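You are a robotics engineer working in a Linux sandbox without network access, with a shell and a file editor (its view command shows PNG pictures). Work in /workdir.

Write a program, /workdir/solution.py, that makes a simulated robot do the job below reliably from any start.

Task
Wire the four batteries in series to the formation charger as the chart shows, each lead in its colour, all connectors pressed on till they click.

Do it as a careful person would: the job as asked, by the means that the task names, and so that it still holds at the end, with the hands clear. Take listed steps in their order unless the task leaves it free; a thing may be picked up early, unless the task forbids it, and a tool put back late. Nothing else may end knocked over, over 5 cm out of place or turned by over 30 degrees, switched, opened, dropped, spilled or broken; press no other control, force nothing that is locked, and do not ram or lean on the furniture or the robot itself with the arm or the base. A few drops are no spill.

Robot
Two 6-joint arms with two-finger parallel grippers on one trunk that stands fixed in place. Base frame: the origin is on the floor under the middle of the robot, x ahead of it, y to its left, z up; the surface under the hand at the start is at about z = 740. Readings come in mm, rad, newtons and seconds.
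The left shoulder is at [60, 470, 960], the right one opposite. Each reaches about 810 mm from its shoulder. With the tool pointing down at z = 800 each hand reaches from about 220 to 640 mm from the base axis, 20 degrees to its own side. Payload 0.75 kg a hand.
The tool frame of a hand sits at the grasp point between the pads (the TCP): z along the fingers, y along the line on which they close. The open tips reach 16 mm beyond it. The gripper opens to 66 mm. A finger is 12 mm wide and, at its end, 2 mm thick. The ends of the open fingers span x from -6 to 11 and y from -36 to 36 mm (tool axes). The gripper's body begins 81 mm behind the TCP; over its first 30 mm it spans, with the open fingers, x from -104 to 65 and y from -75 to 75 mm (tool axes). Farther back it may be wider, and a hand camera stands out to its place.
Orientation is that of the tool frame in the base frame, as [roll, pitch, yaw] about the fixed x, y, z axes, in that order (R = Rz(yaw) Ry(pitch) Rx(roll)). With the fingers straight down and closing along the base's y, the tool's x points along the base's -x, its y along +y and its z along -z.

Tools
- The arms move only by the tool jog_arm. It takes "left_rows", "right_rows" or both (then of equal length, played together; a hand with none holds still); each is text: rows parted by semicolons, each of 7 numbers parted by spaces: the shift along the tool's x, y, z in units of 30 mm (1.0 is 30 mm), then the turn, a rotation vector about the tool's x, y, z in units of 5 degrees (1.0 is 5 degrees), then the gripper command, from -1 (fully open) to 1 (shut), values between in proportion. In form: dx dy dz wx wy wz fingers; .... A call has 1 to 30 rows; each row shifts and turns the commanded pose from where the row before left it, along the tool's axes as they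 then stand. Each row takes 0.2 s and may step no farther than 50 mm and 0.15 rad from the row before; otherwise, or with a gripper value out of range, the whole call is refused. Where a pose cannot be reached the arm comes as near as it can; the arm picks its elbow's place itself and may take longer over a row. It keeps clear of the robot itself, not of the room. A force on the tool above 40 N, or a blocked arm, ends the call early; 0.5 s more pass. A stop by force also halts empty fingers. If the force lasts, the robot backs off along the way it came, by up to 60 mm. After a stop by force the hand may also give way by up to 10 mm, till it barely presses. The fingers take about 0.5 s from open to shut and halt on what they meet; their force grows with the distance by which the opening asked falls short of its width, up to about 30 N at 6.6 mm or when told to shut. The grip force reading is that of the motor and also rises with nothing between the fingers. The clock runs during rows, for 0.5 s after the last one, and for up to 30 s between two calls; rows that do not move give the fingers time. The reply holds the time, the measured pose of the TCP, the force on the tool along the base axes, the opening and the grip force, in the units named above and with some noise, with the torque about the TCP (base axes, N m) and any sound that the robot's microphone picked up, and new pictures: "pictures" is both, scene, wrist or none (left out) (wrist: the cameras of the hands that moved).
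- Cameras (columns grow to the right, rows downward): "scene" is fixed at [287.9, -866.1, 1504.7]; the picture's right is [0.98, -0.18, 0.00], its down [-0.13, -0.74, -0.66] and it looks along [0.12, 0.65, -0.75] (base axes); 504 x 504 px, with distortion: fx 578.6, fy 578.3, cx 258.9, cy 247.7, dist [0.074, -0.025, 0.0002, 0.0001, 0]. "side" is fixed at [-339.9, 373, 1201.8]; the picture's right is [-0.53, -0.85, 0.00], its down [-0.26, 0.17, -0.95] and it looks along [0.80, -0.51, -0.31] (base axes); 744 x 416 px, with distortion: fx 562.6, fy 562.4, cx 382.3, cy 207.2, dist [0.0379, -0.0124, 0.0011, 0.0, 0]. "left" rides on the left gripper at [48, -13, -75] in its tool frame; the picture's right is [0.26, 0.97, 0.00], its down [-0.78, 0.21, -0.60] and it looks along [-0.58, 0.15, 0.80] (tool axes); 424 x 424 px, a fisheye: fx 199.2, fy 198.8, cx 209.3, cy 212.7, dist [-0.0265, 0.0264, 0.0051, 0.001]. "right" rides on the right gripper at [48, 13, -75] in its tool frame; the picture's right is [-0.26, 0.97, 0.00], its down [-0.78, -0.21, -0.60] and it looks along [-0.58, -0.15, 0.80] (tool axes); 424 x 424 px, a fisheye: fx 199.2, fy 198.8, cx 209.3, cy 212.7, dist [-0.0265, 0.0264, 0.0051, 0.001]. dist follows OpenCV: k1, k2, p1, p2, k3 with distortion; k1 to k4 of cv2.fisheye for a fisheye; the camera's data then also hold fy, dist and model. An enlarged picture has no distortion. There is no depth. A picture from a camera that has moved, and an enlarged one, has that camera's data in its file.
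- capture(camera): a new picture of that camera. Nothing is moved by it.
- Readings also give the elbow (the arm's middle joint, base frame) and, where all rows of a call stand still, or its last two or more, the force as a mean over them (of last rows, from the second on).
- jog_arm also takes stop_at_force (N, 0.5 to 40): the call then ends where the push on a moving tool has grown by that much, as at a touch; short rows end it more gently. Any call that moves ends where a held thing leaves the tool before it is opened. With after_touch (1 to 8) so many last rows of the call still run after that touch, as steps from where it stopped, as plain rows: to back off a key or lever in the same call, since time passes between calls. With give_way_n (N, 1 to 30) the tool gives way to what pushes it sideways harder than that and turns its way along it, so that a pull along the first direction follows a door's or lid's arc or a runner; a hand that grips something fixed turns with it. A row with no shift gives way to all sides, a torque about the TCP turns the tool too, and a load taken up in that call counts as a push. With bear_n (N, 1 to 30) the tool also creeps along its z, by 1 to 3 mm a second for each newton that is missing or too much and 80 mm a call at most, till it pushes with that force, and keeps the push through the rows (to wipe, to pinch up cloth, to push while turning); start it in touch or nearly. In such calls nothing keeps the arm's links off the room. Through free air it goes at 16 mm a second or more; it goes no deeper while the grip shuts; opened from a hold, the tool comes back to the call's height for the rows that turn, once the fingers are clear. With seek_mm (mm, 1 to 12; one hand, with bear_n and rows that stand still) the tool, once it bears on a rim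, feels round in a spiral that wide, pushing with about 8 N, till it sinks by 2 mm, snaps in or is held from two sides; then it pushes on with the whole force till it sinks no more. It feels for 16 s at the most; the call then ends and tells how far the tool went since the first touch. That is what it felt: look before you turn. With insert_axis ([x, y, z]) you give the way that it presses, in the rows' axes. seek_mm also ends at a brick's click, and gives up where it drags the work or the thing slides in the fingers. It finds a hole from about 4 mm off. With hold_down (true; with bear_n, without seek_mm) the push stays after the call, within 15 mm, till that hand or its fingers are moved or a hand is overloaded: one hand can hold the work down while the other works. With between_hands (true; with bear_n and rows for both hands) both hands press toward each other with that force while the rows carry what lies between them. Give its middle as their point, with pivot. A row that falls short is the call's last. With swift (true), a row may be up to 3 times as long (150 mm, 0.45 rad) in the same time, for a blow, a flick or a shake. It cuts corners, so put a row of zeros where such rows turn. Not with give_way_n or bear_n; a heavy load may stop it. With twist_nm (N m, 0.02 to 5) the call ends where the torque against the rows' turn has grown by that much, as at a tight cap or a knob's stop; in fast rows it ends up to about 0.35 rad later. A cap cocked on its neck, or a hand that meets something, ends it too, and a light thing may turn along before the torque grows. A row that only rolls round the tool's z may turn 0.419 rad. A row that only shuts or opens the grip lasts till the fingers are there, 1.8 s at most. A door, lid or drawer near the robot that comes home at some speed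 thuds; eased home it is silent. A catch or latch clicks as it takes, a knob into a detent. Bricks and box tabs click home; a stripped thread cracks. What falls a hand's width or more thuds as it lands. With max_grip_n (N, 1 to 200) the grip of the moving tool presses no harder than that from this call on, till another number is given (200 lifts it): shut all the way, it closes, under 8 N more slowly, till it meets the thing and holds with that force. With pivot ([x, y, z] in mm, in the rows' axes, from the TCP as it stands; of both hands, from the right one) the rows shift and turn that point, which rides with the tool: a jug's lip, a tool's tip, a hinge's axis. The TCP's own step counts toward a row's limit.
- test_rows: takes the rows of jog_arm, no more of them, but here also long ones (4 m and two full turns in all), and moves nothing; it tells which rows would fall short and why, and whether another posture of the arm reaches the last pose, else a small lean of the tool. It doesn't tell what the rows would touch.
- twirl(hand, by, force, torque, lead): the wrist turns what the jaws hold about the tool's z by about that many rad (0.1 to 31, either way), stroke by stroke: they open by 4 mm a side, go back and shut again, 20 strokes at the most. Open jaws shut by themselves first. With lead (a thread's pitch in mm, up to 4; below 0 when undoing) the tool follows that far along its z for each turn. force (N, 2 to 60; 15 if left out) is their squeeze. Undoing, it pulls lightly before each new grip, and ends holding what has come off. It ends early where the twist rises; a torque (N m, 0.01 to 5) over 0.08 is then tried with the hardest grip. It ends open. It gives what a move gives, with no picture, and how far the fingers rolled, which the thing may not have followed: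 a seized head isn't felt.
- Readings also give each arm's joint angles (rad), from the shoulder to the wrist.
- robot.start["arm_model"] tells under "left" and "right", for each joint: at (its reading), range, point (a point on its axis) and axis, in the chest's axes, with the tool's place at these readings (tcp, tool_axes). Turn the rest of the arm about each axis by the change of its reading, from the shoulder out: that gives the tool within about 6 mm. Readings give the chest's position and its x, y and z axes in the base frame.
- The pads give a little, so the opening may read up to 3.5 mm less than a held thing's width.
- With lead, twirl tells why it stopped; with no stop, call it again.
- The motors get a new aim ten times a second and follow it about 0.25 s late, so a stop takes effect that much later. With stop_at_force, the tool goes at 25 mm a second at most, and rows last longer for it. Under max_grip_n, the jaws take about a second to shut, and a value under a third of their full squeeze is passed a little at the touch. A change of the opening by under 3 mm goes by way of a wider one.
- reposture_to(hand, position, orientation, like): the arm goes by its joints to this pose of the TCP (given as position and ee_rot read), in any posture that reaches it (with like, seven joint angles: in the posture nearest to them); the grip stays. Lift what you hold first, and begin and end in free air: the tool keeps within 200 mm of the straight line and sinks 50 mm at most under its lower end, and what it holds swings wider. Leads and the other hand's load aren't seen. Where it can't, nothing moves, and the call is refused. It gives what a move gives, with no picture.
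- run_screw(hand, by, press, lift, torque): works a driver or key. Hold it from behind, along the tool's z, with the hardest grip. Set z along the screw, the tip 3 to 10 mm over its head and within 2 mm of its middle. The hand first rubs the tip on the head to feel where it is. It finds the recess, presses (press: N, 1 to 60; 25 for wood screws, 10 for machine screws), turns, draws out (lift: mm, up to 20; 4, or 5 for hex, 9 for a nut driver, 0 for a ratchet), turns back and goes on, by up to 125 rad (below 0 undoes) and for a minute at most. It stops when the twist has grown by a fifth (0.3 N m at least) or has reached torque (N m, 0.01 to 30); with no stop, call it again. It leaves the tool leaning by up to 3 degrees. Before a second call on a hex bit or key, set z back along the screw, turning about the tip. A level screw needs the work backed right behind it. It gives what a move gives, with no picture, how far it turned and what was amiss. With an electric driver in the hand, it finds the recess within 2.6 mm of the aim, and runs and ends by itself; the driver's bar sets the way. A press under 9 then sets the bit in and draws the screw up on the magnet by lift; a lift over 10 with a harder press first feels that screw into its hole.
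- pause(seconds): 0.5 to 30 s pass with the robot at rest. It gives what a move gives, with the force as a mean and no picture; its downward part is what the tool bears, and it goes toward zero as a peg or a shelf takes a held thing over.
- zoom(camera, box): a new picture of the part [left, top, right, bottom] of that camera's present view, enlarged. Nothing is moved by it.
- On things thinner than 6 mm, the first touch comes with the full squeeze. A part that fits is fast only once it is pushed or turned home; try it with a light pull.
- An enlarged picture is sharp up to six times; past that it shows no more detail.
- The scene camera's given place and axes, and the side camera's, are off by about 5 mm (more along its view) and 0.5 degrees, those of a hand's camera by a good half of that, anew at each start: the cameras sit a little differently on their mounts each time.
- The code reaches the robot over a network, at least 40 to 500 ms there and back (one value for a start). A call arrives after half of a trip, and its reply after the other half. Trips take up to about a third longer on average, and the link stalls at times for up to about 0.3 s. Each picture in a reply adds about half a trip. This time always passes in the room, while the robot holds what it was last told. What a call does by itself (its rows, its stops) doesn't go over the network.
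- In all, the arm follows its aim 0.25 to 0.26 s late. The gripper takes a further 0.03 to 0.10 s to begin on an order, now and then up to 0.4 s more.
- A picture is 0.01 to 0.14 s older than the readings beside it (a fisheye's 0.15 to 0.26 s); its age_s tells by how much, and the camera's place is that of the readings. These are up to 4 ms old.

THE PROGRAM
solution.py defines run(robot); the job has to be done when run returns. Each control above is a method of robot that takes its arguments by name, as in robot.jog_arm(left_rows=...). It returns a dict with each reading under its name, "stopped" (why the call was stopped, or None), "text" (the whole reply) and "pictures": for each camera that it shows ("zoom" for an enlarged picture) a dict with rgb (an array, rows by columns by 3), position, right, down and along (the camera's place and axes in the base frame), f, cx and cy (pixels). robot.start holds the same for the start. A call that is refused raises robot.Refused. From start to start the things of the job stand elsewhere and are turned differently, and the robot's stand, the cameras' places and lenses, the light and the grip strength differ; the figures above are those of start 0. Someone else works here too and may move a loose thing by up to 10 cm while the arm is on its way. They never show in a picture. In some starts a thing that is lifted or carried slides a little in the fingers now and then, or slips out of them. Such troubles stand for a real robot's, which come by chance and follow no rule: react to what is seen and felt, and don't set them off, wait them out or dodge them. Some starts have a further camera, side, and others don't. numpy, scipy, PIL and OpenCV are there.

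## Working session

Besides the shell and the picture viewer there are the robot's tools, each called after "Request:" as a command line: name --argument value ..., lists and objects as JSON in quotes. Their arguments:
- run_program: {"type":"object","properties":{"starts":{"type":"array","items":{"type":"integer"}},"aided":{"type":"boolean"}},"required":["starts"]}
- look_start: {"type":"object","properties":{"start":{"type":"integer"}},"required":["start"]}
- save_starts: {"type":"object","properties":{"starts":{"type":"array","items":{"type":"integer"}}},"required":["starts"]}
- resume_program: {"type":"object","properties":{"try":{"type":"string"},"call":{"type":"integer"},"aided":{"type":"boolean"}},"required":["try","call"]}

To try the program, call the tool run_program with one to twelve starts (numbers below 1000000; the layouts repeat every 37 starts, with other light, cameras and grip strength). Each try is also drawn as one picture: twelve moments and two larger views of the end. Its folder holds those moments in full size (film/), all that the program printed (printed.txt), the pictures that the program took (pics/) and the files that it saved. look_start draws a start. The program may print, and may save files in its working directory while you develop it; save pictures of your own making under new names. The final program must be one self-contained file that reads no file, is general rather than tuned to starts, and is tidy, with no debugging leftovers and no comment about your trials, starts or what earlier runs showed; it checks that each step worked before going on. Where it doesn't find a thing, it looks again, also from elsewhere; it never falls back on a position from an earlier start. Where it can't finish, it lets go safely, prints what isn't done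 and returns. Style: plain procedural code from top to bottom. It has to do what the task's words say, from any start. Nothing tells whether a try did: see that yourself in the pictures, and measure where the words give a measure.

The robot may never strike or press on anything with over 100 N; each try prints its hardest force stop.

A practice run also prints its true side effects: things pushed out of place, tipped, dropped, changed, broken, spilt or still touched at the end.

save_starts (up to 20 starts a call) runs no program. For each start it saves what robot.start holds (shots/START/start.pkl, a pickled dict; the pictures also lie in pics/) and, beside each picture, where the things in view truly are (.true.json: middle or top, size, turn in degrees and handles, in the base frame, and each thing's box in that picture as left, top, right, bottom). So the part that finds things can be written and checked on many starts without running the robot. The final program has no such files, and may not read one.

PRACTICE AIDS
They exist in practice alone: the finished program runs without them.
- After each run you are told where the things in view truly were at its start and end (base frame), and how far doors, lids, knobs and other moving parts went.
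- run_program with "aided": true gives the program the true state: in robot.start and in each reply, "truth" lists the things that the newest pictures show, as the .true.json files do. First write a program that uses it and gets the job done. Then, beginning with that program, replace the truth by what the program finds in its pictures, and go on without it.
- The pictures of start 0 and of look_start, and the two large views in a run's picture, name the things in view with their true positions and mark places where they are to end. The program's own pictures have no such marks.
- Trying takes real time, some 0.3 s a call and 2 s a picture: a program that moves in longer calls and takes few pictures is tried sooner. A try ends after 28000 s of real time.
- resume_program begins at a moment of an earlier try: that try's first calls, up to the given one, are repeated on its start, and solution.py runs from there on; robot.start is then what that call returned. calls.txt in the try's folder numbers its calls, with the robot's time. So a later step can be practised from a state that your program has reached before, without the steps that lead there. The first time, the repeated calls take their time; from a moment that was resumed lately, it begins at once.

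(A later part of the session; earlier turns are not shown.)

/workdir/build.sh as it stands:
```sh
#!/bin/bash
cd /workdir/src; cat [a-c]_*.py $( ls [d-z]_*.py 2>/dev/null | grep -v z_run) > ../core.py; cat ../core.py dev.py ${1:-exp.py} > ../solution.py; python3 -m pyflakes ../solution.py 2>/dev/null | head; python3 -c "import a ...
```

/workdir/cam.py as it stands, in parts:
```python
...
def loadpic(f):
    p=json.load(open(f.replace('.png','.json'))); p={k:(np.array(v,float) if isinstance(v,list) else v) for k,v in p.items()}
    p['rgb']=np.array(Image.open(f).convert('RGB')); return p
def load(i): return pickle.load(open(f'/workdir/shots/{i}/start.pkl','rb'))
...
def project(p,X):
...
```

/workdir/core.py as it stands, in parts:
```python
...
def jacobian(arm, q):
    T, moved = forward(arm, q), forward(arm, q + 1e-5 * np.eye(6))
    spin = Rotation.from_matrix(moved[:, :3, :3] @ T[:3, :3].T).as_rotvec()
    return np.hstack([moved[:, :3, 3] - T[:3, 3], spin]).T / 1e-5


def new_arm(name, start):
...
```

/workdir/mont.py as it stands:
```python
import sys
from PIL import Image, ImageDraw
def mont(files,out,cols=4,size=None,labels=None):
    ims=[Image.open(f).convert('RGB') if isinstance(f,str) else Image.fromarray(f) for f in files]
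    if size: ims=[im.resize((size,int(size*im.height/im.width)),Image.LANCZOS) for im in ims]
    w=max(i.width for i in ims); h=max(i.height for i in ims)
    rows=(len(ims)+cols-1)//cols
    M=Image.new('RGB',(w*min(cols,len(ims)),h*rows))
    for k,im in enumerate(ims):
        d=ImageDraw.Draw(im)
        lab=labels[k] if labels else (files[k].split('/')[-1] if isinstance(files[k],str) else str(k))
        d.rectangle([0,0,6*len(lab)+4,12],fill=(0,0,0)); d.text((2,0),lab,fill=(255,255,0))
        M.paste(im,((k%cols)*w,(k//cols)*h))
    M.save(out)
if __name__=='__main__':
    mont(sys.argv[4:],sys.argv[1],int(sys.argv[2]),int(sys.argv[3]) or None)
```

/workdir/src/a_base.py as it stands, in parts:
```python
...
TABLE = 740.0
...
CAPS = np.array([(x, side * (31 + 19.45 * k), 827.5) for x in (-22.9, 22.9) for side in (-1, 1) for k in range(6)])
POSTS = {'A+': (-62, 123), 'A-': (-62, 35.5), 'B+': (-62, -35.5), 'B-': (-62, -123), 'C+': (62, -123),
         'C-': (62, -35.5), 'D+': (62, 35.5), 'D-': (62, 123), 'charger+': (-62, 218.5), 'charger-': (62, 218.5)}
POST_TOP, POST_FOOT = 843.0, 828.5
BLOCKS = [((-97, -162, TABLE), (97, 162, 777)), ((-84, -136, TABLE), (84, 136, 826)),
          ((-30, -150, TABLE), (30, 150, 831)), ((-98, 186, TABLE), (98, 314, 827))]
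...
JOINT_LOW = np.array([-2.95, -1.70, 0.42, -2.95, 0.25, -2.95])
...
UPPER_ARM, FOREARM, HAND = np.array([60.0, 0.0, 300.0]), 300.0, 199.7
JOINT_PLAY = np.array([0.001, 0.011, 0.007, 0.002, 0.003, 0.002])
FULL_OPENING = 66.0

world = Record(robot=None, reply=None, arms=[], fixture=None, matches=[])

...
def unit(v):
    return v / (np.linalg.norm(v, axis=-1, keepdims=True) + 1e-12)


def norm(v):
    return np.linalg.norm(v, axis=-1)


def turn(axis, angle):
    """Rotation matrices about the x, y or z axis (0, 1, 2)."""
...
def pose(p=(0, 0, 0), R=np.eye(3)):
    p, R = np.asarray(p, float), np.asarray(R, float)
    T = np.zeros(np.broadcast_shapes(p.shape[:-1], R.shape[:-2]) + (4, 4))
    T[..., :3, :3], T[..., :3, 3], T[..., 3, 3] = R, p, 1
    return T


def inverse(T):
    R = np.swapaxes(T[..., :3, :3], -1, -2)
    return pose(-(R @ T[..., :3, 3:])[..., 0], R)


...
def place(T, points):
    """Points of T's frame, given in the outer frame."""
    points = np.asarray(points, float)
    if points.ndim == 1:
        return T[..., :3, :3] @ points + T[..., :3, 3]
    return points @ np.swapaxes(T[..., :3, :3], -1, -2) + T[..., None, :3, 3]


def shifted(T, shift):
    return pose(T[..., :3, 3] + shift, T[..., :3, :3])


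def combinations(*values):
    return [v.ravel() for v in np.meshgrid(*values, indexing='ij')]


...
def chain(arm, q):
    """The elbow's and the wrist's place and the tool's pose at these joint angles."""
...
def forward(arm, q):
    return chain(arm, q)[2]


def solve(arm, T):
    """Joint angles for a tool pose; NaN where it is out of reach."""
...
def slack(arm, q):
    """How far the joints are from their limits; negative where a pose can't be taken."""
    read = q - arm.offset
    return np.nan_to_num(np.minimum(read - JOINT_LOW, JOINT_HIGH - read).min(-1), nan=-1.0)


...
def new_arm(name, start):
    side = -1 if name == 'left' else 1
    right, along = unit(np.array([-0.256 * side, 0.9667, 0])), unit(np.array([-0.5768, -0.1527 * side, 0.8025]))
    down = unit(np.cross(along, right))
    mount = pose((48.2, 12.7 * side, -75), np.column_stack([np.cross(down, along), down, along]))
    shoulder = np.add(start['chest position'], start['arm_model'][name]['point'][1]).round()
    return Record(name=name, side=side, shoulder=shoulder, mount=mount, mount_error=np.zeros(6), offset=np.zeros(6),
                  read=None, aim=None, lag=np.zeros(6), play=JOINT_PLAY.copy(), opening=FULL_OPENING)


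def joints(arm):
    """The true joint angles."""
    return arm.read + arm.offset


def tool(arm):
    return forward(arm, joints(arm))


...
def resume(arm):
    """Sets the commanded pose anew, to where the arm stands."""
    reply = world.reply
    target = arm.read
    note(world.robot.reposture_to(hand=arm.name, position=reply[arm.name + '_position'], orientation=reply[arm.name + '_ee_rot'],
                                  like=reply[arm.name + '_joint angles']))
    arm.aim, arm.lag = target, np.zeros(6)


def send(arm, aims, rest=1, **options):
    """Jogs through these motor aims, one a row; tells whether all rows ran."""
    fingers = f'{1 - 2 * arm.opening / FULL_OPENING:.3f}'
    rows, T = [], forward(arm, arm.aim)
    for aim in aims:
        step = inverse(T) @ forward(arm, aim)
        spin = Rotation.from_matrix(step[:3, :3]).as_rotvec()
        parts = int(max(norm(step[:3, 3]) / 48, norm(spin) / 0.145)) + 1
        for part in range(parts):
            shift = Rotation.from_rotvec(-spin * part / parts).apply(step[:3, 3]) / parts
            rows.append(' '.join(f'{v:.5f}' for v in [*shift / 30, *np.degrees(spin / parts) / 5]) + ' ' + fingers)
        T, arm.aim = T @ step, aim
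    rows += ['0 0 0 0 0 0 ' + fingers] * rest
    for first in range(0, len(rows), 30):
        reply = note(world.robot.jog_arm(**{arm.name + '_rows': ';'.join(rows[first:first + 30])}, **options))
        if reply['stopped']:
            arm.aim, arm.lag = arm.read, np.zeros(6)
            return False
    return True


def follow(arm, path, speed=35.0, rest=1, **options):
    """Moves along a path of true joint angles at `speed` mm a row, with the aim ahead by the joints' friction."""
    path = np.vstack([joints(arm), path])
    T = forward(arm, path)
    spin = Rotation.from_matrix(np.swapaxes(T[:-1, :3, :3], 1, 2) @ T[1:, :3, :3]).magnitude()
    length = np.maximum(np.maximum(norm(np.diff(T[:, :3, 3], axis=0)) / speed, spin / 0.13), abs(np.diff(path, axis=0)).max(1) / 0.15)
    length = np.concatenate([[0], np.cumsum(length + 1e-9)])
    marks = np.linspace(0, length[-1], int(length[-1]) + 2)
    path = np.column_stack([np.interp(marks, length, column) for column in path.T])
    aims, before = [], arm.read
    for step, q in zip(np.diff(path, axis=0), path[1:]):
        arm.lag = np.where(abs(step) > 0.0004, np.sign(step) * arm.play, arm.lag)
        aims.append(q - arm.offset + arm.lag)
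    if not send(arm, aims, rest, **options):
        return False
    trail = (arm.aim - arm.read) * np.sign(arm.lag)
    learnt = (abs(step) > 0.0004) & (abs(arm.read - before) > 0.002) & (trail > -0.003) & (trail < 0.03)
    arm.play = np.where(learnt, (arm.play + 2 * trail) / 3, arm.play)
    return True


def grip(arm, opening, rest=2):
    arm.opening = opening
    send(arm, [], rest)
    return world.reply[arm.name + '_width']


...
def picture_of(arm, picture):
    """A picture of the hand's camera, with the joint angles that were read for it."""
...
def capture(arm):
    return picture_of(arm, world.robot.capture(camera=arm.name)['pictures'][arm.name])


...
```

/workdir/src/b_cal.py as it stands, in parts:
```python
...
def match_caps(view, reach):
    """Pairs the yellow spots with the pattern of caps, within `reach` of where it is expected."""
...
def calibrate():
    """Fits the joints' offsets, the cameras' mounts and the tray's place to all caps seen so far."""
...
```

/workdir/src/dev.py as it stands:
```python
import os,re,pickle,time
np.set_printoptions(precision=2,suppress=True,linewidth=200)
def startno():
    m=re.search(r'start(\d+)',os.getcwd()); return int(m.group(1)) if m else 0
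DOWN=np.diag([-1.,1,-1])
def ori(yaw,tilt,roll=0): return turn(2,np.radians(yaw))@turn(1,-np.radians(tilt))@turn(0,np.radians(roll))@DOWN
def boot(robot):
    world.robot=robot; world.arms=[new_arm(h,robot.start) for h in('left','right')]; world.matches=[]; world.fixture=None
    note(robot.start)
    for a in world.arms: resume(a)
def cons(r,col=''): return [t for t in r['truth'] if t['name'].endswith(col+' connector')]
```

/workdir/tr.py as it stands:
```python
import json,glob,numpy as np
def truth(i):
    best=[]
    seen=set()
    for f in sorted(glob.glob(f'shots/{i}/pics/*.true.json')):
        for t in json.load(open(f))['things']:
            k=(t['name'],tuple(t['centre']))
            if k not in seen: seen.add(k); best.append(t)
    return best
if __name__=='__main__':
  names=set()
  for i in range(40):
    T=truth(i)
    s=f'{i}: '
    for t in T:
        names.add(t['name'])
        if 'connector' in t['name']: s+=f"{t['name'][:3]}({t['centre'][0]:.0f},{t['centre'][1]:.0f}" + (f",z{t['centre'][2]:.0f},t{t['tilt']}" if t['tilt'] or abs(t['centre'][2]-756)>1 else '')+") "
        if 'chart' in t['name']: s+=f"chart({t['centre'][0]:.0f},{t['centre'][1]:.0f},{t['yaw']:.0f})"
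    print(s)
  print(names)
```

```bash
cd /workdir && cut -c1-170 runs/011_start18/printed.txt | head -32; grep -v '^[0-9]' runs/011_start33/printed.txt | cut -c1-170; grep -n -i "stop\|repost" runs/011_start33/calls.txt; head -8 runs/011_start33/calls.txt
```

```text
left aim-read [ 0.17 -5.99 -5.15  0.79  0.87 -0.65]
right aim-read [-0.09 -3.04 -2.09  0.31  2.32 -0.06]
first (19, array([427.82, -99.61, 830.29]))
right 0 15 0 (19, np.float64(0.17)) off [ 0.4  0.2  0.3  0.1  0.1 -0.8] [ 0.1 -0.1 -0.8] [421.3 -98.6] -0.11 play [ 3.5 17.8 15.8  2.9 -1.   3.2] 0.2s
right 0 30 0 (14, np.float64(0.12)) off [-0.   0.2  0.3  0.4  0.3 -1.4] [ 0.8  0.8 -0.6] [422.5 -99.7] -0.0 play [ 2.9 17.8  7.2  2.9 -1.   3.2] 0.4s
right 45 15 0 (14, np.float64(0.15)) off [ 0.2  0.6 -0.2  0.4  0.6 -1.2] [ 2.1  0.8 -1.2] [421.5 -96.5] -0.05 play [ 4.1 17.8 13.8  6.1 -2.2  4.2] 0.5s
right 45 0 0 (22, np.float64(0.16)) off [-0.3  0.3  0.   0.3  0.5 -1.7] [ 1.4  0.7 -0.7] [ 423.9 -100. ] 0.06 play [ 2.5 23.  13.8  5.9  0.9  3.5] 0.5s
right -45 15 0 (18, np.float64(0.34)) off [-0.5  0.4 -0.1  0.3  0.7 -2. ] [ 0.5  0.3 -0.5] [ 425.6 -101.5] 0.12 play [ 3.5 23.  17.6  4.8  3.6  5.3] 0.5s
right -45 0 0 (21, np.float64(0.23)) off [-0.4  0.4 -0.1  0.3  0.7 -1.9] [ 0.4  0.2 -0.5] [ 425.3 -101.2] 0.11 play [ 0.7 23.   8.4  5.6  5.   5.7] 0.4s
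right 0 -10 0 (16, np.float64(0.41)) off [-0.5  0.4 -0.1  0.3  0.7 -2. ] [ 0.5  0.4 -0.6] [ 425.2 -101.4] 0.11 play [ 2.  23.  12.3  3.   4.6  3.1] 0.4s
right 90 10 0 (17, np.float64(0.24)) off [-0.4  0.4 -0.1  0.3  0.7 -1.9] [ 0.4  0.5 -0.5] [ 424.9 -101.1] 0.1 play [ 1.9 23.  12.3  3.2  2.1  4.7] 0.6s
right -90 10 0 (21, np.float64(0.28)) off [-0.4  0.4 -0.1  0.3  0.6 -1.9] [ 0.4  0.5 -0.5] [ 425.1 -101.3] 0.1 play [ 1.6 23.  15.2  2.3  3.   6.5] 0.6s
right 0 20 0 (13, np.float64(0.25)) off [-0.4  0.4 -0.2  0.3  0.7 -1.9] [ 0.5  1.  -0.5] [ 424.8 -100.7] 0.09 play [-0.2 23.   6.7  7.6  4.1  6.4] 0.6s
right 0 35 0 (14, np.float64(0.25)) off [-0.3  0.4 -0.1  0.4  0.6 -1.7] [ 0.6  0.9 -0.4] [ 424.2 -100. ] 0.07 play [ 0.  23.   2.7  0.6  2.6  6.4] 0.7s
0 [-0.1 -1.7 -1.8] [-4.3  7.8 -5.1  1.9 10.8 -4.1] [  5.5 -15.3  -9.4  -0.1  -6.5   8. ] [ 4.  12.7 11.1  0.5  4.3  6.6]
1 [-2.7 -1.7 -7.1] [-0.3 10.6  9.6 -0.2 -0.1  2.7] [  4.4 -23.3   1.5  -0.3  -4.2   4. ] [ 4.2 19.8  4.7  0.4  4.2  4.8]
2 [-2.6 -1.8 -5.4] [-1.5  6.7  9.4  1.3  0.6 -3. ] [  5.7 -26.5 -14.1  -1.8   3.6  -1.8] [ 4.2 24.2  4.7  0.4  4.2  2.8]
3 [-3.5 -4.3 -4. ] [-5.8 -1.5 16.5  1.4  1.6 -7.5] [  1.6 -22.7 -21.2  -1.8   2.6   4.7] [ 0.4 23.2 15.7  0.4  3.2  2.8]
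4 [ 0.7 -0.5 -0.1] [-2.4  0.4 -0.2  1.1 -1.7  5.1] [  2.7 -23.6 -15.5  -1.5  -1.5  -2.2] [ 1.9 23.4 15.6  0.4  2.  -0.5]
5 [ -0.3  -0.7 -11.4] [-1.3 25.1  2.7  0.6 -3.9 -1.7] [  3.3  -1.6 -18.2  -0.9   5.9   2.2] [ 1.9  6.7 15.6  0.4  4.6  1.3]
6 [ -4.1  -2.5 -13.9] [ 0.3 20.8 18.9 -2.1 -7.3 -0.1] [  1.7 -27.6  -3.4   1.8   2.7   1.4] [ 1.8 20.6 15.6 -1.1 -0.2  1.4]
7 [ 0.2 -0.9 -4.6] [-0.7  7.4  5.4 -3.  -7.5  1.2] [  2.5 -28.  -21.    2.    7.3   0.2] [ 2.2 25.5 19.2 -1.1 -0.2  0.6]
8 [1.9 0.2 0.5] [-0.7  0.4 -2.5 -2.2 -5.   0.9] [  2.9 -26.  -16.7   1.1   4.8  -1.4] [ 2.2 25.8 17.5 -1.1 -0.2  0.6]
9 [-4.5 -3.1 -6.8] [-0.   2.6 20.4 -2.3 -3.4  1.6] [  2.2 -28.4  -2.9   1.3   3.2  -1. ] [ 2.2 27.5  3.9 -1.1 -0.2 -0.5]
10 [ -5.6  -1.6 -16.1] [ 4.2 25.9 19.8 -1.9 -3.8  5.6] [ -6.5   1.6 -23.7   0.8   3.6  -5.1] [ 2.2 10.3 17.1 -1.1 -0.2 -0.5]
11 [-0.9  0.6 -7.1] [ 3.7 16.2  1.5 -2.9 -1.1  5.4] [ -5.9 -26.5 -18.5   1.9   0.9  -4.9] [ 2.2 21.1 18.1 -1.1 -0.7 -0.5]
12 [-5.4 -2.2 -8.8] [ 3.2  6.8 21.5 -3.5 -3.6  5.2] [ -5.4 -27.9  -3.4   2.5   4.2  -4.7] [ 4.4 25.6 18.1 -1.1  2.6 -0.5]
13 [ 0.6  1.1 -2.1] [ 2.6  4.3  1.3 -2.2 -7.6  7.3] [ -7.  -29.9 -19.4   1.1   5.   -6.8] [ 6.1 28.4 18.9 -1.1  2.6 -0.5]
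14 [-5.1 -3.2 -6.3] [ 0.5 -2.3 25.7 -3.2 -7.9  5.5] [ -6.6 -26.1  -6.7   2.1  10.5  -5. ] [ 6.4 26.9 18.9 -1.1  2.6 -0.5]
15 [ -0.3  -0.8 -13.3] [ 0.4 28.7  5.9 -3.8 -9.9  6.9] [ -6.8  -1.8 -24.8   2.7   7.3  -6.4] [ 6.4  7.8 22.8 -1.1  2.6 -0.5]
16 [-2.   4.2 -8. ] [13.1 18.2  1.9 -3.7 -6.6 10.4] [ -6.7 -26.  -24.7   2.6   9.2 -10. ] [ 6.4 19.9 24.1 -1.1  7.  -0.5]
17 [ 0.9  0.1 -1. ] [ 0.4  8.9 -9.2 -2.5  8.5  6.2] [ -6.8 -28.8 -13.7   1.4  -1.5  -5.7] [ 6.7 25.8 24.1 -1.1  1.3 -0.5]
left aim-read [-0.29 -7.8  -3.66  0.42  0.65 -0.11]
right aim-read [-0.7  -3.03 -1.96  0.86 -0.32 -0.8 ]
first (19, array([ 529.46, -146.87,  838.57]))
right 0 15 0 (17, np.float64(0.23)) off [-0.1 -0.1  1.2  1.7  0.1  0. ] [0.2 0.3 0.2] [ 517. -147.] 0.02 play [ 1.3  3.8 14.4 -0.2 -1.7  1. ] 0.3s
right 0 30 0 (15, np.float64(0.12)) off [-0.2  0.8 -0.6  1.4  1.2  0.1] [ 2.2 -0.9  1.9] [ 521.3 -143.6] 0.05 play [ 3.4 21.1 14.4  3.7  0.4  1. ] 0.4s
right 45 15 0 (15, np.float64(0.19)) off [-0.2 -0.1  0.4  1.4  1.  -0. ] [ 0.6 -2.9  2.5] [ 517.6 -147.1] 0.05 play [ 2.5  6.8 21.1  5.6  6.5  3. ] 0.4s
right 45 0 0 (20, np.float64(0.12)) off [-0.3  0.3 -0.1  1.5  1.3 -0.1] [-0.3 -1.7  1.5] [ 519.3 -147.9] 0.07 play [0.8 6.8 6.1 5.  2.6 3.8] 0.4s
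right -45 15 0 (20, np.float64(0.19)) off [-0.4  0.3 -0.   1.4  1.3 -0.2] [-0.9 -1.6  2.3] [ 520.4 -149.1] 0.11 play [ 1.8  6.8 16.9  5.5  7.9  0.1] 0.5s
right -45 0 0 (23, np.float64(0.19)) off [-0.4  0.3 -0.1  1.4  1.4 -0.2] [-0.8 -1.6  2.1] [ 519.9 -148.8] 0.1 play [-1.1  6.8  6.1  5.1  5.5  4. ] 0.5s
right 0 -10 5 (15, np.float64(0.23)) off [-0.4  0.3 -0.1  1.4  1.4 -0.2] [-0.7 -1.5  2.1] [ 519.9 -148.9] 0.1 play [-0.3  6.8  7.   3.3  0.6  6. ] 0.5s
right 90 10 0 (19, np.float64(0.2)) off [-0.4  0.4 -0.1  1.5  1.5 -0.3] [-0.8 -1.5  2. ] [ 519.8 -148.9] 0.1 play [-1.8  6.8  7.   3.4  0.6  4.4] 0.6s
right -90 10 0 (22, np.float64(0.57)) off [-0.4  0.3 -0.1  1.5  1.4 -0.2] [-0.7 -1.4  2.2] [ 519.9 -148.4] 0.09 play [-0.9  6.8  5.5  3.3  0.6  2.7] 0.7s
right 0 20 0 (12, np.float64(0.17)) off [-0.4  0.3 -0.1  1.5  1.4 -0.2] [-0.6 -1.6  2.2] [ 519.9 -148.5] 0.09 play [-0.9  6.8  5.5  3.9 -1.5  4.3] 0.7s
right 0 35 0 None off [-0.4  0.3 -0.1  1.5  1.4 -0.2] [-0.6 -1.6  2.2] [ 519.9 -148.5] 0.09 play [-1.3  6.8  4.7 10.5 -1.5  8.2] 0.0s
left 0 15 15 (12, np.float64(0.07)) off [ 0.5  0.5 -0.4 -0.1 -1.4  3.5] [-0.2 -0.2  0. ] [ 523.4 -153.5] -0.53 play [ 4.1  2.8  7.  -0.6  0.1  4.5] 0.8s
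left 0 30 5 (13, np.float64(0.33)) off [ 0.6  0.3 -0.2 -0.4 -1.3  4. ] [-0.  -0.4  0.1] [ 522.4 -152.1] -0.35 play [ 2.6  4.9  7.  -0.6  0.1  6.2] 0.9s
skip 45 15
skip 45 0
skip -45 15
skip -45 0
skip 0 -10
skip 90 10
skip -90 10
left 0 20 25 None off [ 0.6  0.3 -0.2 -0.4 -1.3  4. ] [-0.  -0.4  0.1] [ 522.4 -152.1] -0.35 play [ 2.6  4.9  7.  -0.6  0.1  6.2] 0.0s
left 0 35 5 None off [ 0.6  0.3 -0.2 -0.4 -1.3  4. ] [-0.  -0.4  0.1] [ 522.4 -152.1] -0.35 play [ 2.6  4.9 20.6 15.5 14.6  6.2] 0.0s
1:1 0.8 s reposture_to
2:2 1.6 s reposture_to
1 0.8 s reposture_to
2 1.6 s reposture_to
3 4.4 s jog_arm
4 5.8 s jog_arm
5 8.4 s jog_arm
6 8.5 s capture
7 10.4 s jog_arm
8 10.5 s capture
```

```bash
cd /workdir && cat > m11.py <<'E'
from core import *
import pickle
np.set_printoptions(precision=2,suppress=True,linewidth=200)
r0=pickle.load(open('shots/18/start.pkl','rb')); A={h:new_arm(h,r0) for h in('left','right')}
log,ms=pickle.load(open('runs/011_start18/log.pkl','rb'))
idle=[r for h,aim,rd,r in log if h=='right']
for k in('position','ee_rot','joint angles','ft_force','wrist_torque'): 
    v=np.array([r['left_'+k] for r in idle]); 
    if k=='ee_rot': v=(v+1)%(2*np.pi)
    print(k,(v.std(0)*1000).round(1))
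print(np.array([r['left_joint angles'] for r in idle])[:6].tolist())
for h in('right','left'):
    a=A[h]; L=[l for l in log if l[0]==h]; D=[];Tq=[]
    for _,aim,rd,r in L:
        q=np.delete(r[h+'_joint angles'],2); J=jacobian(a,q); J[:3]/=1000
        tau=J.T@np.r_[r[h+'_ft_force'],r[h+'_wrist_torque']]; D.append(aim-q); Tq.append(tau)
    D=np.array(D);Tq=np.array(Tq)
    for j in range(6):
        c=np.polyfit(Tq[:,j],D[:,j],1); print(h,j,'K',round(-1/c[0],1),'bias',round(c[1]*1000,1),'res',(np.std(D[:,j]-np.polyval(c,Tq[:,j]))*1000).round(1),'range',(np.percentile(D[:,j],[0,10,90,100])*1000).round(1),'tau',np.percentile(Tq[:,j],[0,100]))
E
python3 m11.py
```

```text
position [  0.   48.4 115.2]
ee_rot [0.7 0.  0. ]
joint angles [0.  0.4 0.  0.  0.  0.3 0.3]
ft_force [481.3 495.  499.2]
wrist_torque [24.7 23.6 20.8]
[[0.176, -0.264, 0.0, 2.005, -0.002, 1.415, 0.176], [0.176, -0.264, 0.0, 2.005, -0.002, 1.415, 0.176], [0.176, -0.264, 0.0, 2.005, -0.002, 1.414, 0.176], [0.176, -0.264, 0.0, 2.005, -0.002, 1.414, 0.175], [0.176, -0.264, 0.0, 2.005, -0.002, 1.414, 0.175], [0.176, -0.265, 0.0, 2.005, -0.002, 1.414, 0.175]]
right 0 K -809.9 bias -2.0 res 4.9 range [-8.6 -7.   4.2  6.7] tau [-0.51  0.63]
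right 1 K 223.9 bias -19.9 res 9.6 range [-31.2 -29.8  -3.4   0.3] tau [-0.11  1.6 ]
right 2 K 187.6 bias -11.5 res 4.1 range [-22.  -20.9   0.1   4.5] tau [-1.96  1.92]
right 3 K 1175.3 bias 1.1 res 1.4 range [-1.6 -1.5  1.8  2.5] tau [-0.21  0.3 ]
right 4 K -1158.1 bias 1.1 res 4.1 range [-7.7 -4.8  6.3  8.2] tau [-1.5   1.28]
right 5 K -29.0 bias -1.8 res 4.2 range [-8.7 -4.8  4.4  9.8] tau [-0.03  0.05]
left 0 K -693.5 bias -1.1 res 3.1 range [-7.3 -4.6  2.8  4.6] tau [-0.52  0.39]
left 1 K 148.5 bias -24.1 res 8.4 range [-36.6 -34.5 -11.   -3.4] tau [-0.33  1.34]
left 2 K 248.9 bias -4.9 res 4.9 range [-13.8 -11.9   5.7  10.6] tau [-2.11  1.51]
left 3 K 318.4 bias 0.2 res 1.4 range [-4.7 -0.5  1.5  2.5] tau [-0.29  0.13]
left 4 K 9318.5 bias -2.8 res 3.7 range [-11.2  -8.1   1.3   4.5] tau [-1.47  0.98]
left 5 K 171.6 bias 1.5 res 3.1 range [-5.3 -2.3  5.2  7.8] tau [-0.03  0.03]
```

View /workdir/runs/011_start33/film.png

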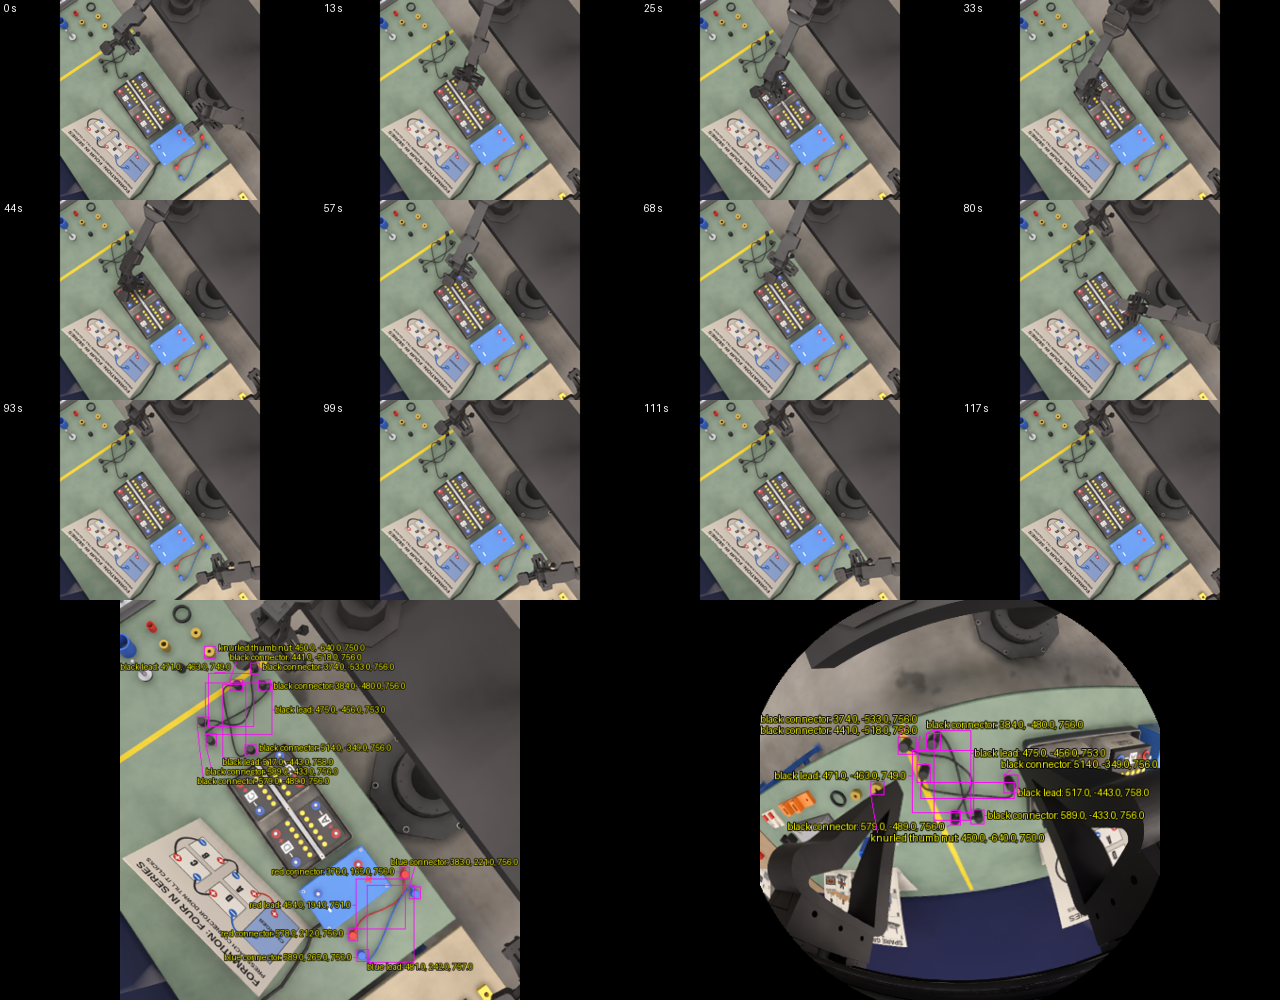

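```bash
cd /workdir && cat > m12.py <<'E'
from cam import *
from mont import mont
from tr import truth
def draw(p,segs,col):
    im=p['rgb']
    for a,b in segs:
        X=np.linspace(a,b,30); ok=((X-p['position'])@p['along'])>50; uv=project(p,X)[ok]
        if len(uv)>1: cv2.polylines(im,[np.clip(uv,-3000,3000).round().astype(np.int32)],False,col,1)
ims=[]
for i in (0,33,9,5,12,27):
    p=loadpic(f'shots/{i}/pics/000_scene.png'); p['rgb']=p['rgb'].copy()
    draw(p,[([x,-700,833],[x,700,833]) for x in(150,)],(255,0,0)); draw(p,[([x,-700,833],[x,700,833]) for x in(200,)],(0,255,0))
    for t in truth(i):
        if 'chart' in t['name']:
            print(i,t); c=np.array(t['centre']); a=np.radians(t['yaw']); u=np.array([np.cos(a),np.sin(a),0]); v=np.array([-np.sin(a),np.cos(a),0])
            P=lambda s,w,z:c+s*210*u+w*v+[0,0,z-c[2]]
            draw(p,[(P(-1,-96,740),P(1,-96,740)),(P(-1,-96,740),P(-1,0,1005)),(P(1,-96,740),P(1,0,1005)),(P(1,0,1005),P(-1,0,1005))],(255,0,255)); break
    ims.append(p['rgb'])
mont(ims,'view/a.png',3,None)
E
python3 m12.py
```

```text
0 {'name': 'wiring chart', 'centre': [732.0, -81.0, 873.0], 'size': [420.0, 193.0, 265.0], 'yaw': -78.0, 'tilt': 0, 'foot_top_z': [740.0, 1005.0], 'box': [43, 218, 202, 357]}
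```

View /workdir/view/a.png

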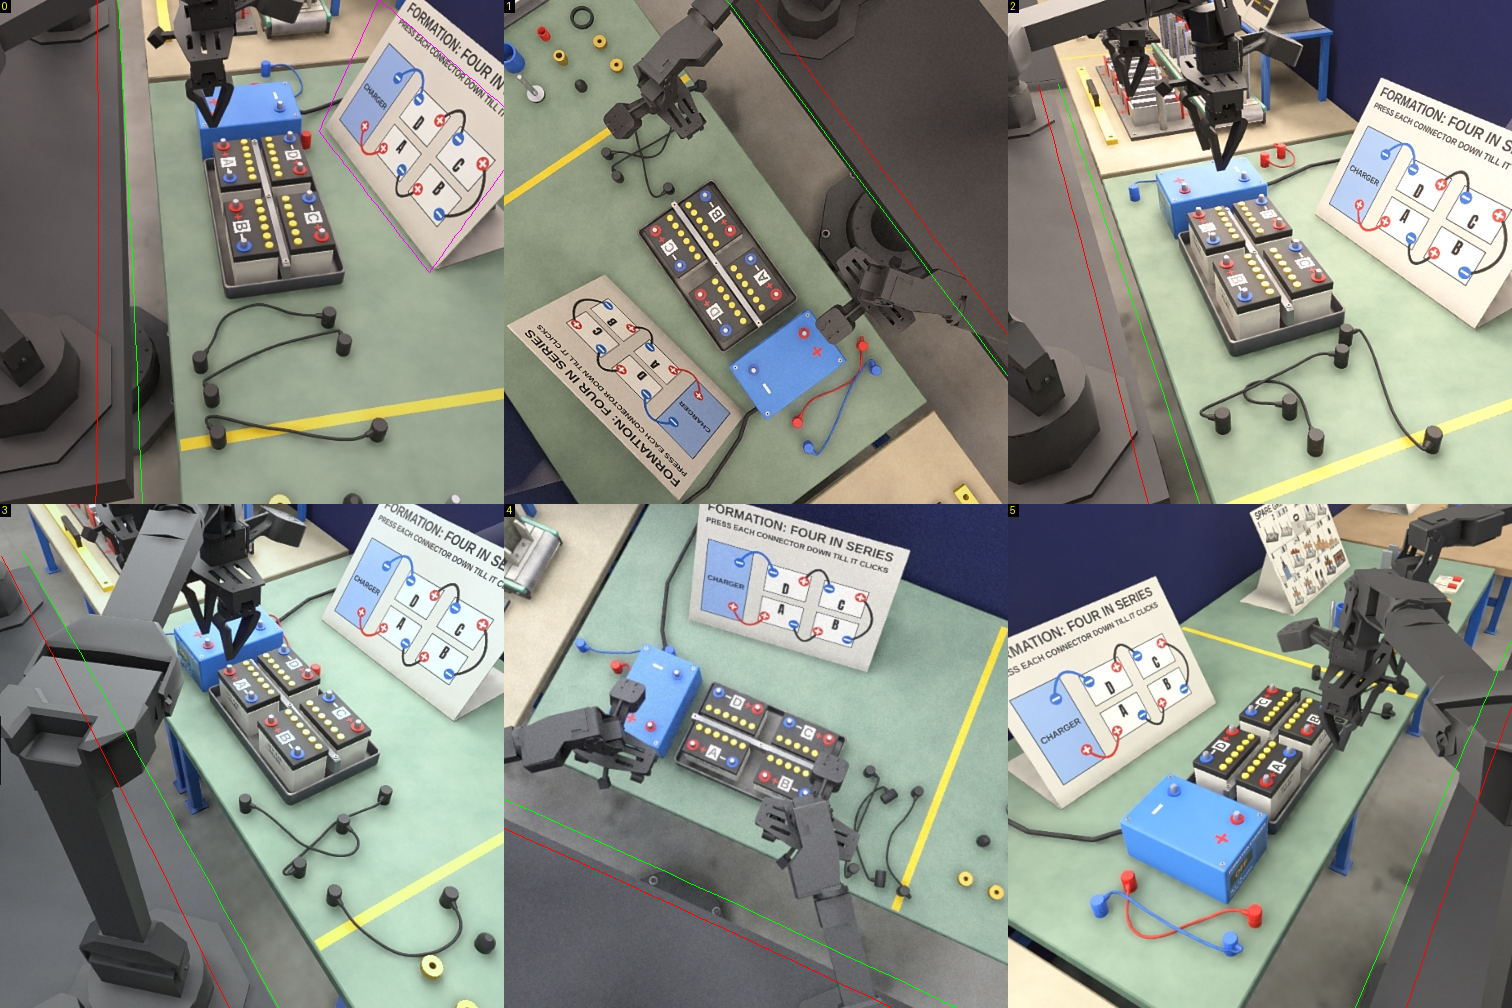

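```bash
cd /workdir/src && python3 - <<'E'
s=open('a_base.py').read()
s=s.replace("JOINT_PLAY = np.array([0.001, 0.011, 0.007, 0.002, 0.003, 0.002])\n","""JOINT_SAG = np.array([0.0, -0.017, -0.008, 0.0, 0.0, 0.0])
JOINT_PLAY = np.array([0.005, 0.013, 0.010, 0.002, 0.005, 0.005])
JOINT_STIFFNESS = np.array([43e3, 265e3, 227e3, 10.4e3, 37e3, 10.4e3])
DOWN = np.diag([-1.0, 1.0, -1.0])
UP = np.array([0.0, 0.0, 1.0])
""")
s=s.replace("world = Record(robot=None, reply=None, arms=[], fixture=None, matches=[])","world = Record(robot=None, reply=None, arms=[], fixture=None, matches=[], chart=None, loose=[], plugged={})")
s=s.replace("read=None, aim=None, lag=np.zeros(6), play=JOINT_PLAY.copy(), opening=FULL_OPENING)","read=None, aim=None, way=np.zeros(6), sag=JOINT_SAG.copy(), play=JOINT_PLAY.copy(), opening=FULL_OPENING)")
s=s.replace("arm.aim, arm.lag = target, np.zeros(6)","arm.aim, arm.way = target, np.zeros(6)").replace("arm.aim, arm.lag = arm.read, np.zeros(6)","arm.aim, arm.way = arm.read, np.zeros(6)")
a=s.index("    aims, before = [], arm.read"); b=s.index("def grip(")
s=s[:a]+'''    aims = []
    for step, q in zip(np.diff(path, axis=0), path[1:]):
        arm.way = np.where(abs(step) > 0.0005, np.sign(step), arm.way)
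        aims.append(q - arm.offset + arm.sag + arm.way * arm.play)
    if not send(arm, aims, rest, **options):
        return False
    short = np.where(abs(step) > 0.0005, np.clip(path[-1] - joints(arm), -0.02, 0.02), 0)
    share = 0.15 if abs(path[-1] - path[0]).max() > 0.1 else 0.4
    arm.sag = arm.sag + (0.8 - share) * short
    arm.play = np.clip(arm.play + share * arm.way * short, 0.3 * JOINT_PLAY, 2.5 * JOINT_PLAY)
    return True


def straight(arm, goal, start=None):
    """The joint path on which the tool goes straight to the pose `goal`."""
    start = tool(arm) if start is None else start
    spin = Rotation.from_matrix(start[:3, :3].T @ goal[:3, :3]).as_rotvec()
    part = np.linspace(0, 1, int(max(norm(goal[:3, 3] - start[:3, 3]) / 8, norm(spin) / 0.05)) + 2)[1:, None]
    return solve(arm, pose(start[:3, 3] + part * (goal[:3, 3] - start[:3, 3]), start[:3, :3] @ Rotation.from_rotvec(part * spin).as_matrix()))


def glide(arm, goal, speed=12.0, rest=1, **options):
    path = straight(arm, goal)
    if slack(arm, path).min() < -0.09 or abs(np.diff(np.vstack([joints(arm), path]), axis=0)).max() > 0.5:
        return False
    return follow(arm, path, speed, rest, **options)


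def settle(arm, goal, tolerance=0.5):
    """Corrects what the friction has left of the way to `goal`."""
    for _ in range(5):
        now = tool(arm)
        if norm(now[:3, 3] - goal[:3, 3]) < tolerance and norm(now[:3, :3] - goal[:3, :3]).max() < 0.015:
            break
        glide(arm, goal)


'''+s[b:]
open('a_base.py','w').write(s)
E
cat > b_air.py <<'E'
# ---------------------------------------------------------------- keeping clear

def finger_points(opening):
    """Points on the two fingers' surfaces, in the tool's frame."""
    side, depth, across, outward = combinations([-1, 1], [0, 4, 9, 15, 22, 32, 45, 60, 74], [-1, 0, 1], [0, 1])
    return np.column_stack([across * (5 + 0.3 * depth), side * (opening / 2 + outward * (2 + 0.3 * depth)), 16 - depth])


def body_balls(arm):
    """Balls (x, y, z, radius) that cover the gripper's rail, motor and cameras, in the tool's frame."""
    rail = [(x, y, -98, 18) for x in (-10, 10) for y in range(-60, 61, 20)]
    roots = [(x, y, -72, 16) for x in (-10, 10) for y in (-40, -20, 20, 40)]
    big_camera = [(x, y, z, 23) for x, z in ((-108, -127), (-78, -146), (-50, -150)) for y in (-10, 10)]
    return np.array(rail + roots + big_camera + [(54, 14 * arm.side, -83, 15), (0, 0, -135, 42), (0, 0, -185, 50)], float)


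def box_distance(points, low, high):
    out = np.maximum(np.subtract(low, points), np.subtract(points, high))
    return norm(np.maximum(out, 0)) + np.minimum(out.max(-1), 0)


def pillar_distance(points, x, y, radius, top):
    out = np.stack([np.hypot(points[..., 0] - x, points[..., 1] - y) - radius, points[..., 2] - top], -1)
    return norm(np.maximum(out, 0)) + np.minimum(out.max(-1), 0)


def rod_distance(points, a, b, radius):
    part = np.clip((points - a) @ (b - a) / max((b - a) @ (b - a), 1e-6), 0, 1)
    return norm(points - a - part[..., None] * (b - a)) - radius


def room_distance(points, spare=None):
    """How far points are from all that stands fast; the post named `spare` doesn't count."""
    distances = [points[..., 2] - TABLE, box_distance(points, (-400, -900, 0), (195, 900, 838))]
    distances += [pillar_distance(points, *arm.shoulder[:2], 95, 1000) for arm in world.arms]
    if world.fixture is not None:
        local = place(inverse(world.fixture), points)
        distances += [box_distance(local, low, high) for low, high in BLOCKS]
        for name, (x, y) in POSTS.items():
            distances.append(pillar_distance(local, x, y, 12.5, POST_FOOT + 0.5))
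            if name != spare:
                distances.append(pillar_distance(local, x, y, *((14, POST_FOOT + 35) if name in world.plugged else (6, POST_TOP))))
    if world.chart is not None:
        local = place(inverse(world.chart), points)
        board = 0.94 * local[..., 0] - 0.34 * (local[..., 2] - TABLE)
        distances.append(np.maximum(box_distance(local, (0, -225, 0), (210, 225, 1012)), -board))
    return np.min(distances, axis=0)


def loose_distance(points, spare=None):
    """How far points are from the connectors that lie about, but for `spare`."""
    distances = [np.full(points.shape[:-1], 500.0)]
    for other in world.loose:
        if other is not spare:
            distances += [rod_distance(points, *place(other.pose, [(0, 0, 7), (0, 0, 26)]), 13),
                          rod_distance(points, *place(other.pose, [(0, 0, 20), (18, 0, 20)]), 4)]
    return np.min(distances, axis=0)


def body_clearance(arm, q, post=None, spare=None):
    """The least gap between the room and the gripper's body or the forearm."""
    elbow, wrist, T = chain(arm, q)
    balls = body_balls(arm)
    forearm = wrist[..., None, :] + np.linspace(0.15, 0.75, 4)[:, None] * (elbow - wrist)[..., None, :]
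    points = np.concatenate([place(T, balls[:, :3]), forearm], -2)
    gaps = np.minimum(room_distance(points, post), loose_distance(points, spare))
    return (gaps - np.append(balls[:, 3], [42] * 4)).min(-1)


def finger_clearance(T, opening, post=None, spare=None):
    points = place(T, finger_points(opening))
    return np.minimum(room_distance(points, post), loose_distance(points, spare)).min(-1)


def clearance(arm, q):
    """The least gap between the room and the arm."""
    tips = place(forward(arm, q), finger_points(arm.opening)[1::6])
    return np.minimum(body_clearance(arm, q), np.minimum(room_distance(tips), loose_distance(tips)).min(-1) - 5)


def between(corners):
    """A joint path through these joint angles, in small steps."""
    return np.vstack([np.linspace(a, b, int(abs(b - a).max() / 0.04) + 2) for a, b in zip(corners, corners[1:])])


def travel(arm, goal, room=45.0):
    """Takes the empty hand to these joint angles, as high over everything as needed."""
    start, best = joints(arm), None
    for lift in (0, 0.1, 0.2, 0.35, 0.5, 0.7):
        rise = np.array([0, -lift, 0, 0, 0, 0])
        path = between([start, np.maximum(start + rise, JOINT_LOW), np.maximum(goal + rise, JOINT_LOW), goal])
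        gaps, tips = clearance(arm, path), forward(arm, path)[:, :3, 3]
        needed = np.minimum(room, np.minimum(gaps[0] + 0.3 * norm(tips - tips[0]), gaps[-1] + 0.3 * norm(tips - tips[-1])))
        lack = (needed - gaps).max()
        if best is None or lack < best[0] - 1:
            best = lack, path, gaps.min() - min(gaps[0], gaps[-1], 10)
        if lack < 3:
            break
    return best[2] > -3 and follow(arm, best[1], 45.0, rest=2)


def park(arm):
    travel(arm, solve(arm, pose(arm.shoulder + (260, 0, 110), DOWN)))


def vantage_points(arm, target, distances, room=30.0):
    """Joint angles from which the hand's camera has `target` in free view, and the lines of sight."""
    heading, tilt, roll, distance = combinations(np.radians(np.arange(0, 360, 20)), np.radians([-40, -25, -12, 0, 15, 30, 45]),
                                                 np.radians([-35, -18, 0, 18, 35]), distances)
    R = turn(2, heading) @ turn(1, -tilt) @ turn(0, roll) @ DOWN
    sight = R @ unit(np.array([-0.24, -0.08 * arm.side, 0.97]))
    q = solve(arm, pose(target - R @ arm.mount[:3, 3] - distance[:, None] * sight, R))
    good = (slack(arm, q) > 0.05) & (sight[:, 2] < -0.55) & (abs(q[:, 3]) < 1.3)
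    good[good] = clearance(arm, q[good]) > room
    return q[good], sight[good]


E
cat >> b_cal.py <<'E'
def sight_fixture(arm, reach):
    """Takes a picture and, if it shows the caps, improves the calibration with it."""
    view = capture(arm)
    match = match_caps(view, reach)
    if match is not None:
        world.matches.append(match)
        calibrate()
    return view, match is not None


def find_fixture():
    """Looks over the table from several places till the caps are found."""
    left, right = world.arms
    for arm, x, y, heading in ((right, 400, -150, 0.3), (left, 400, 60, -0.3), (right, 450, -280, 0.3), (right, 350, -50, 0.5),
                               (left, 450, 200, -0.3), (right, 480, -120, 0.6), (left, 450, -20, -0.7)):
        travel(arm, solve(arm, pose((x, y, 1000), turn(2, heading) @ turn(1, -0.1) @ DOWN)))
        if sight_fixture(arm, 2000)[1]:
            return arm
        park(arm)
    return None


def calibrate_arm(arm):
    """Views the caps in postures that differ as much as they can."""
    q, sight = vantage_points(arm, place(world.fixture, (0, -25 * arm.side, CAPS[0, 2])), [190, 240], room=55)
    good = (sight[:, 2] < max(-0.85, np.percentile(sight[:, 2], 40))) & (abs(q[:, 5]) < 2.4)
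    q, sight = q[good], sight[good]
    scaled = q * (3, 2, 2, 1, 1.5, 0.6)
    chosen = [np.argmin(sight[:, 2] + 0.3 * abs(q[:, 3]) + 0.3 * abs(q[:, 5]))]
    while len(chosen) < 14:
        chosen.append(norm(scaled[:, None] - scaled[chosen]).min(1).argmax())
    views, found = [], 0
    for k in chosen[:1] + sorted(chosen[1:8], key=lambda k: q[k, 5]) + chosen[8:]:
        if found < 8 and travel(arm, q[k], 60):
            view, seen = sight_fixture(arm, 70 if found < 3 else 25)
            views.append(view)
            found += seen
    return views if found >= 4 else None


E
cat >> dev.py <<'E'
def cal(robot,which=('right','left')):
    boot(robot)
    for a in world.arms: park(a)
    first=find_fixture(); V=[]
    for a in sorted(world.arms,key=lambda a:a is not first):
        if a.name in which: V+=calibrate_arm(a)
        park(a)
    for a in world.arms: print(a.name,np.degrees(a.offset).round(1),a.mount_error[:3].round(1),[(len(m.caps),round(float(np.sqrt((m.miss**2).mean())),2)) for m in world.matches if m.view.arm is a])
    print('fixture',world.fixture[:2,3],np.degrees(world.fixture[1,0]).round(2),world.reply['time'])
    return V
def save(name,*x):
    w=dict(vars(world)); w['robot']=None; w['reply']={k:v for k,v in w['reply'].items() if k!='pictures'}
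    pickle.dump((w,*x),open(name,'wb'))
def restore(name,robot=None):
    w,*x=pickle.load(open(name,'rb')); vars(world).update(w); world.robot=robot
    return x
E
cat > exp.py <<'E'
def run(robot):
    V=cal(robot); a=world.arms[0]; log=[]; Z=[]
    for arm in world.arms:
        travel(arm,solve(arm,pose(place(world.fixture,[-20,-300*arm.side-(100 if arm.side<0 else 0)*-1,880]),ori(0,-20))))
        for w in (66,44,21,0):
            grip(arm,w,4); z=robot.zoom(camera=arm.name,box=[120,120,300,300]); Z.append(picture_of(arm,z['pictures']['zoom']))
        park(arm)
    rng=np.random.default_rng(1); T=pose([400,280,930],ori(-20,10)); travel(a,solve(a,T)); E=[]
    for k in range(18):
        T=shifted(T,unit(rng.normal(size=3))*[10,3,1][k%3]); glide(a,T); E.append(norm(tool(a)[:3,3]-T[:3,3]))
    print(np.round(E,1),a.sag*1000,a.play*1000)
    for yaw,tilt,roll in[(-40,0,0),(-40,25,0),(-10,15,25)]:
        P=place(world.fixture,[0,265,826]); R=ori(yaw,tilt,roll); T=pose(P-R[:,2]*16,R)
        travel(a,solve(a,shifted(T,[0,0,30]))); glide(a,shifted(T,[0,0,4]),8); settle(a,shifted(T,[0,0,4])); glide(a,shifted(T,[0,0,-1]),3)
        q0=joints(a); base=a.aim; J=jacobian(a,q0)[:3]
        for f in [(0,0,0),(0,0,-5),(0,0,-10),(0,0,-15),(0,0,-20),(0,0,-25),(5,0,-25),(-5,0,-25),(0,5,-25),(0,-5,-25),(0,0,-25),(0,0,-15),(0,0,-5)]:
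            send(a,[base+J.T@f/JOINT_STIFFNESS],rest=3); r=world.reply
            print(f,r['left_mean force'],(tool(a)[:3,3]-forward(a,q0)[:3,3]).round(1),((joints(a)-q0)*1000).round(0)); log.append((f,a.aim,a.read,r['left_mean force'],r['left_wrist_torque']))
            if r['stopped']: print(r['stopped']); break
        glide(a,shifted(T,[0,0,40]))
    save('st.pkl',V,Z,log)
E
../build.sh
```

```text
(no output)
```

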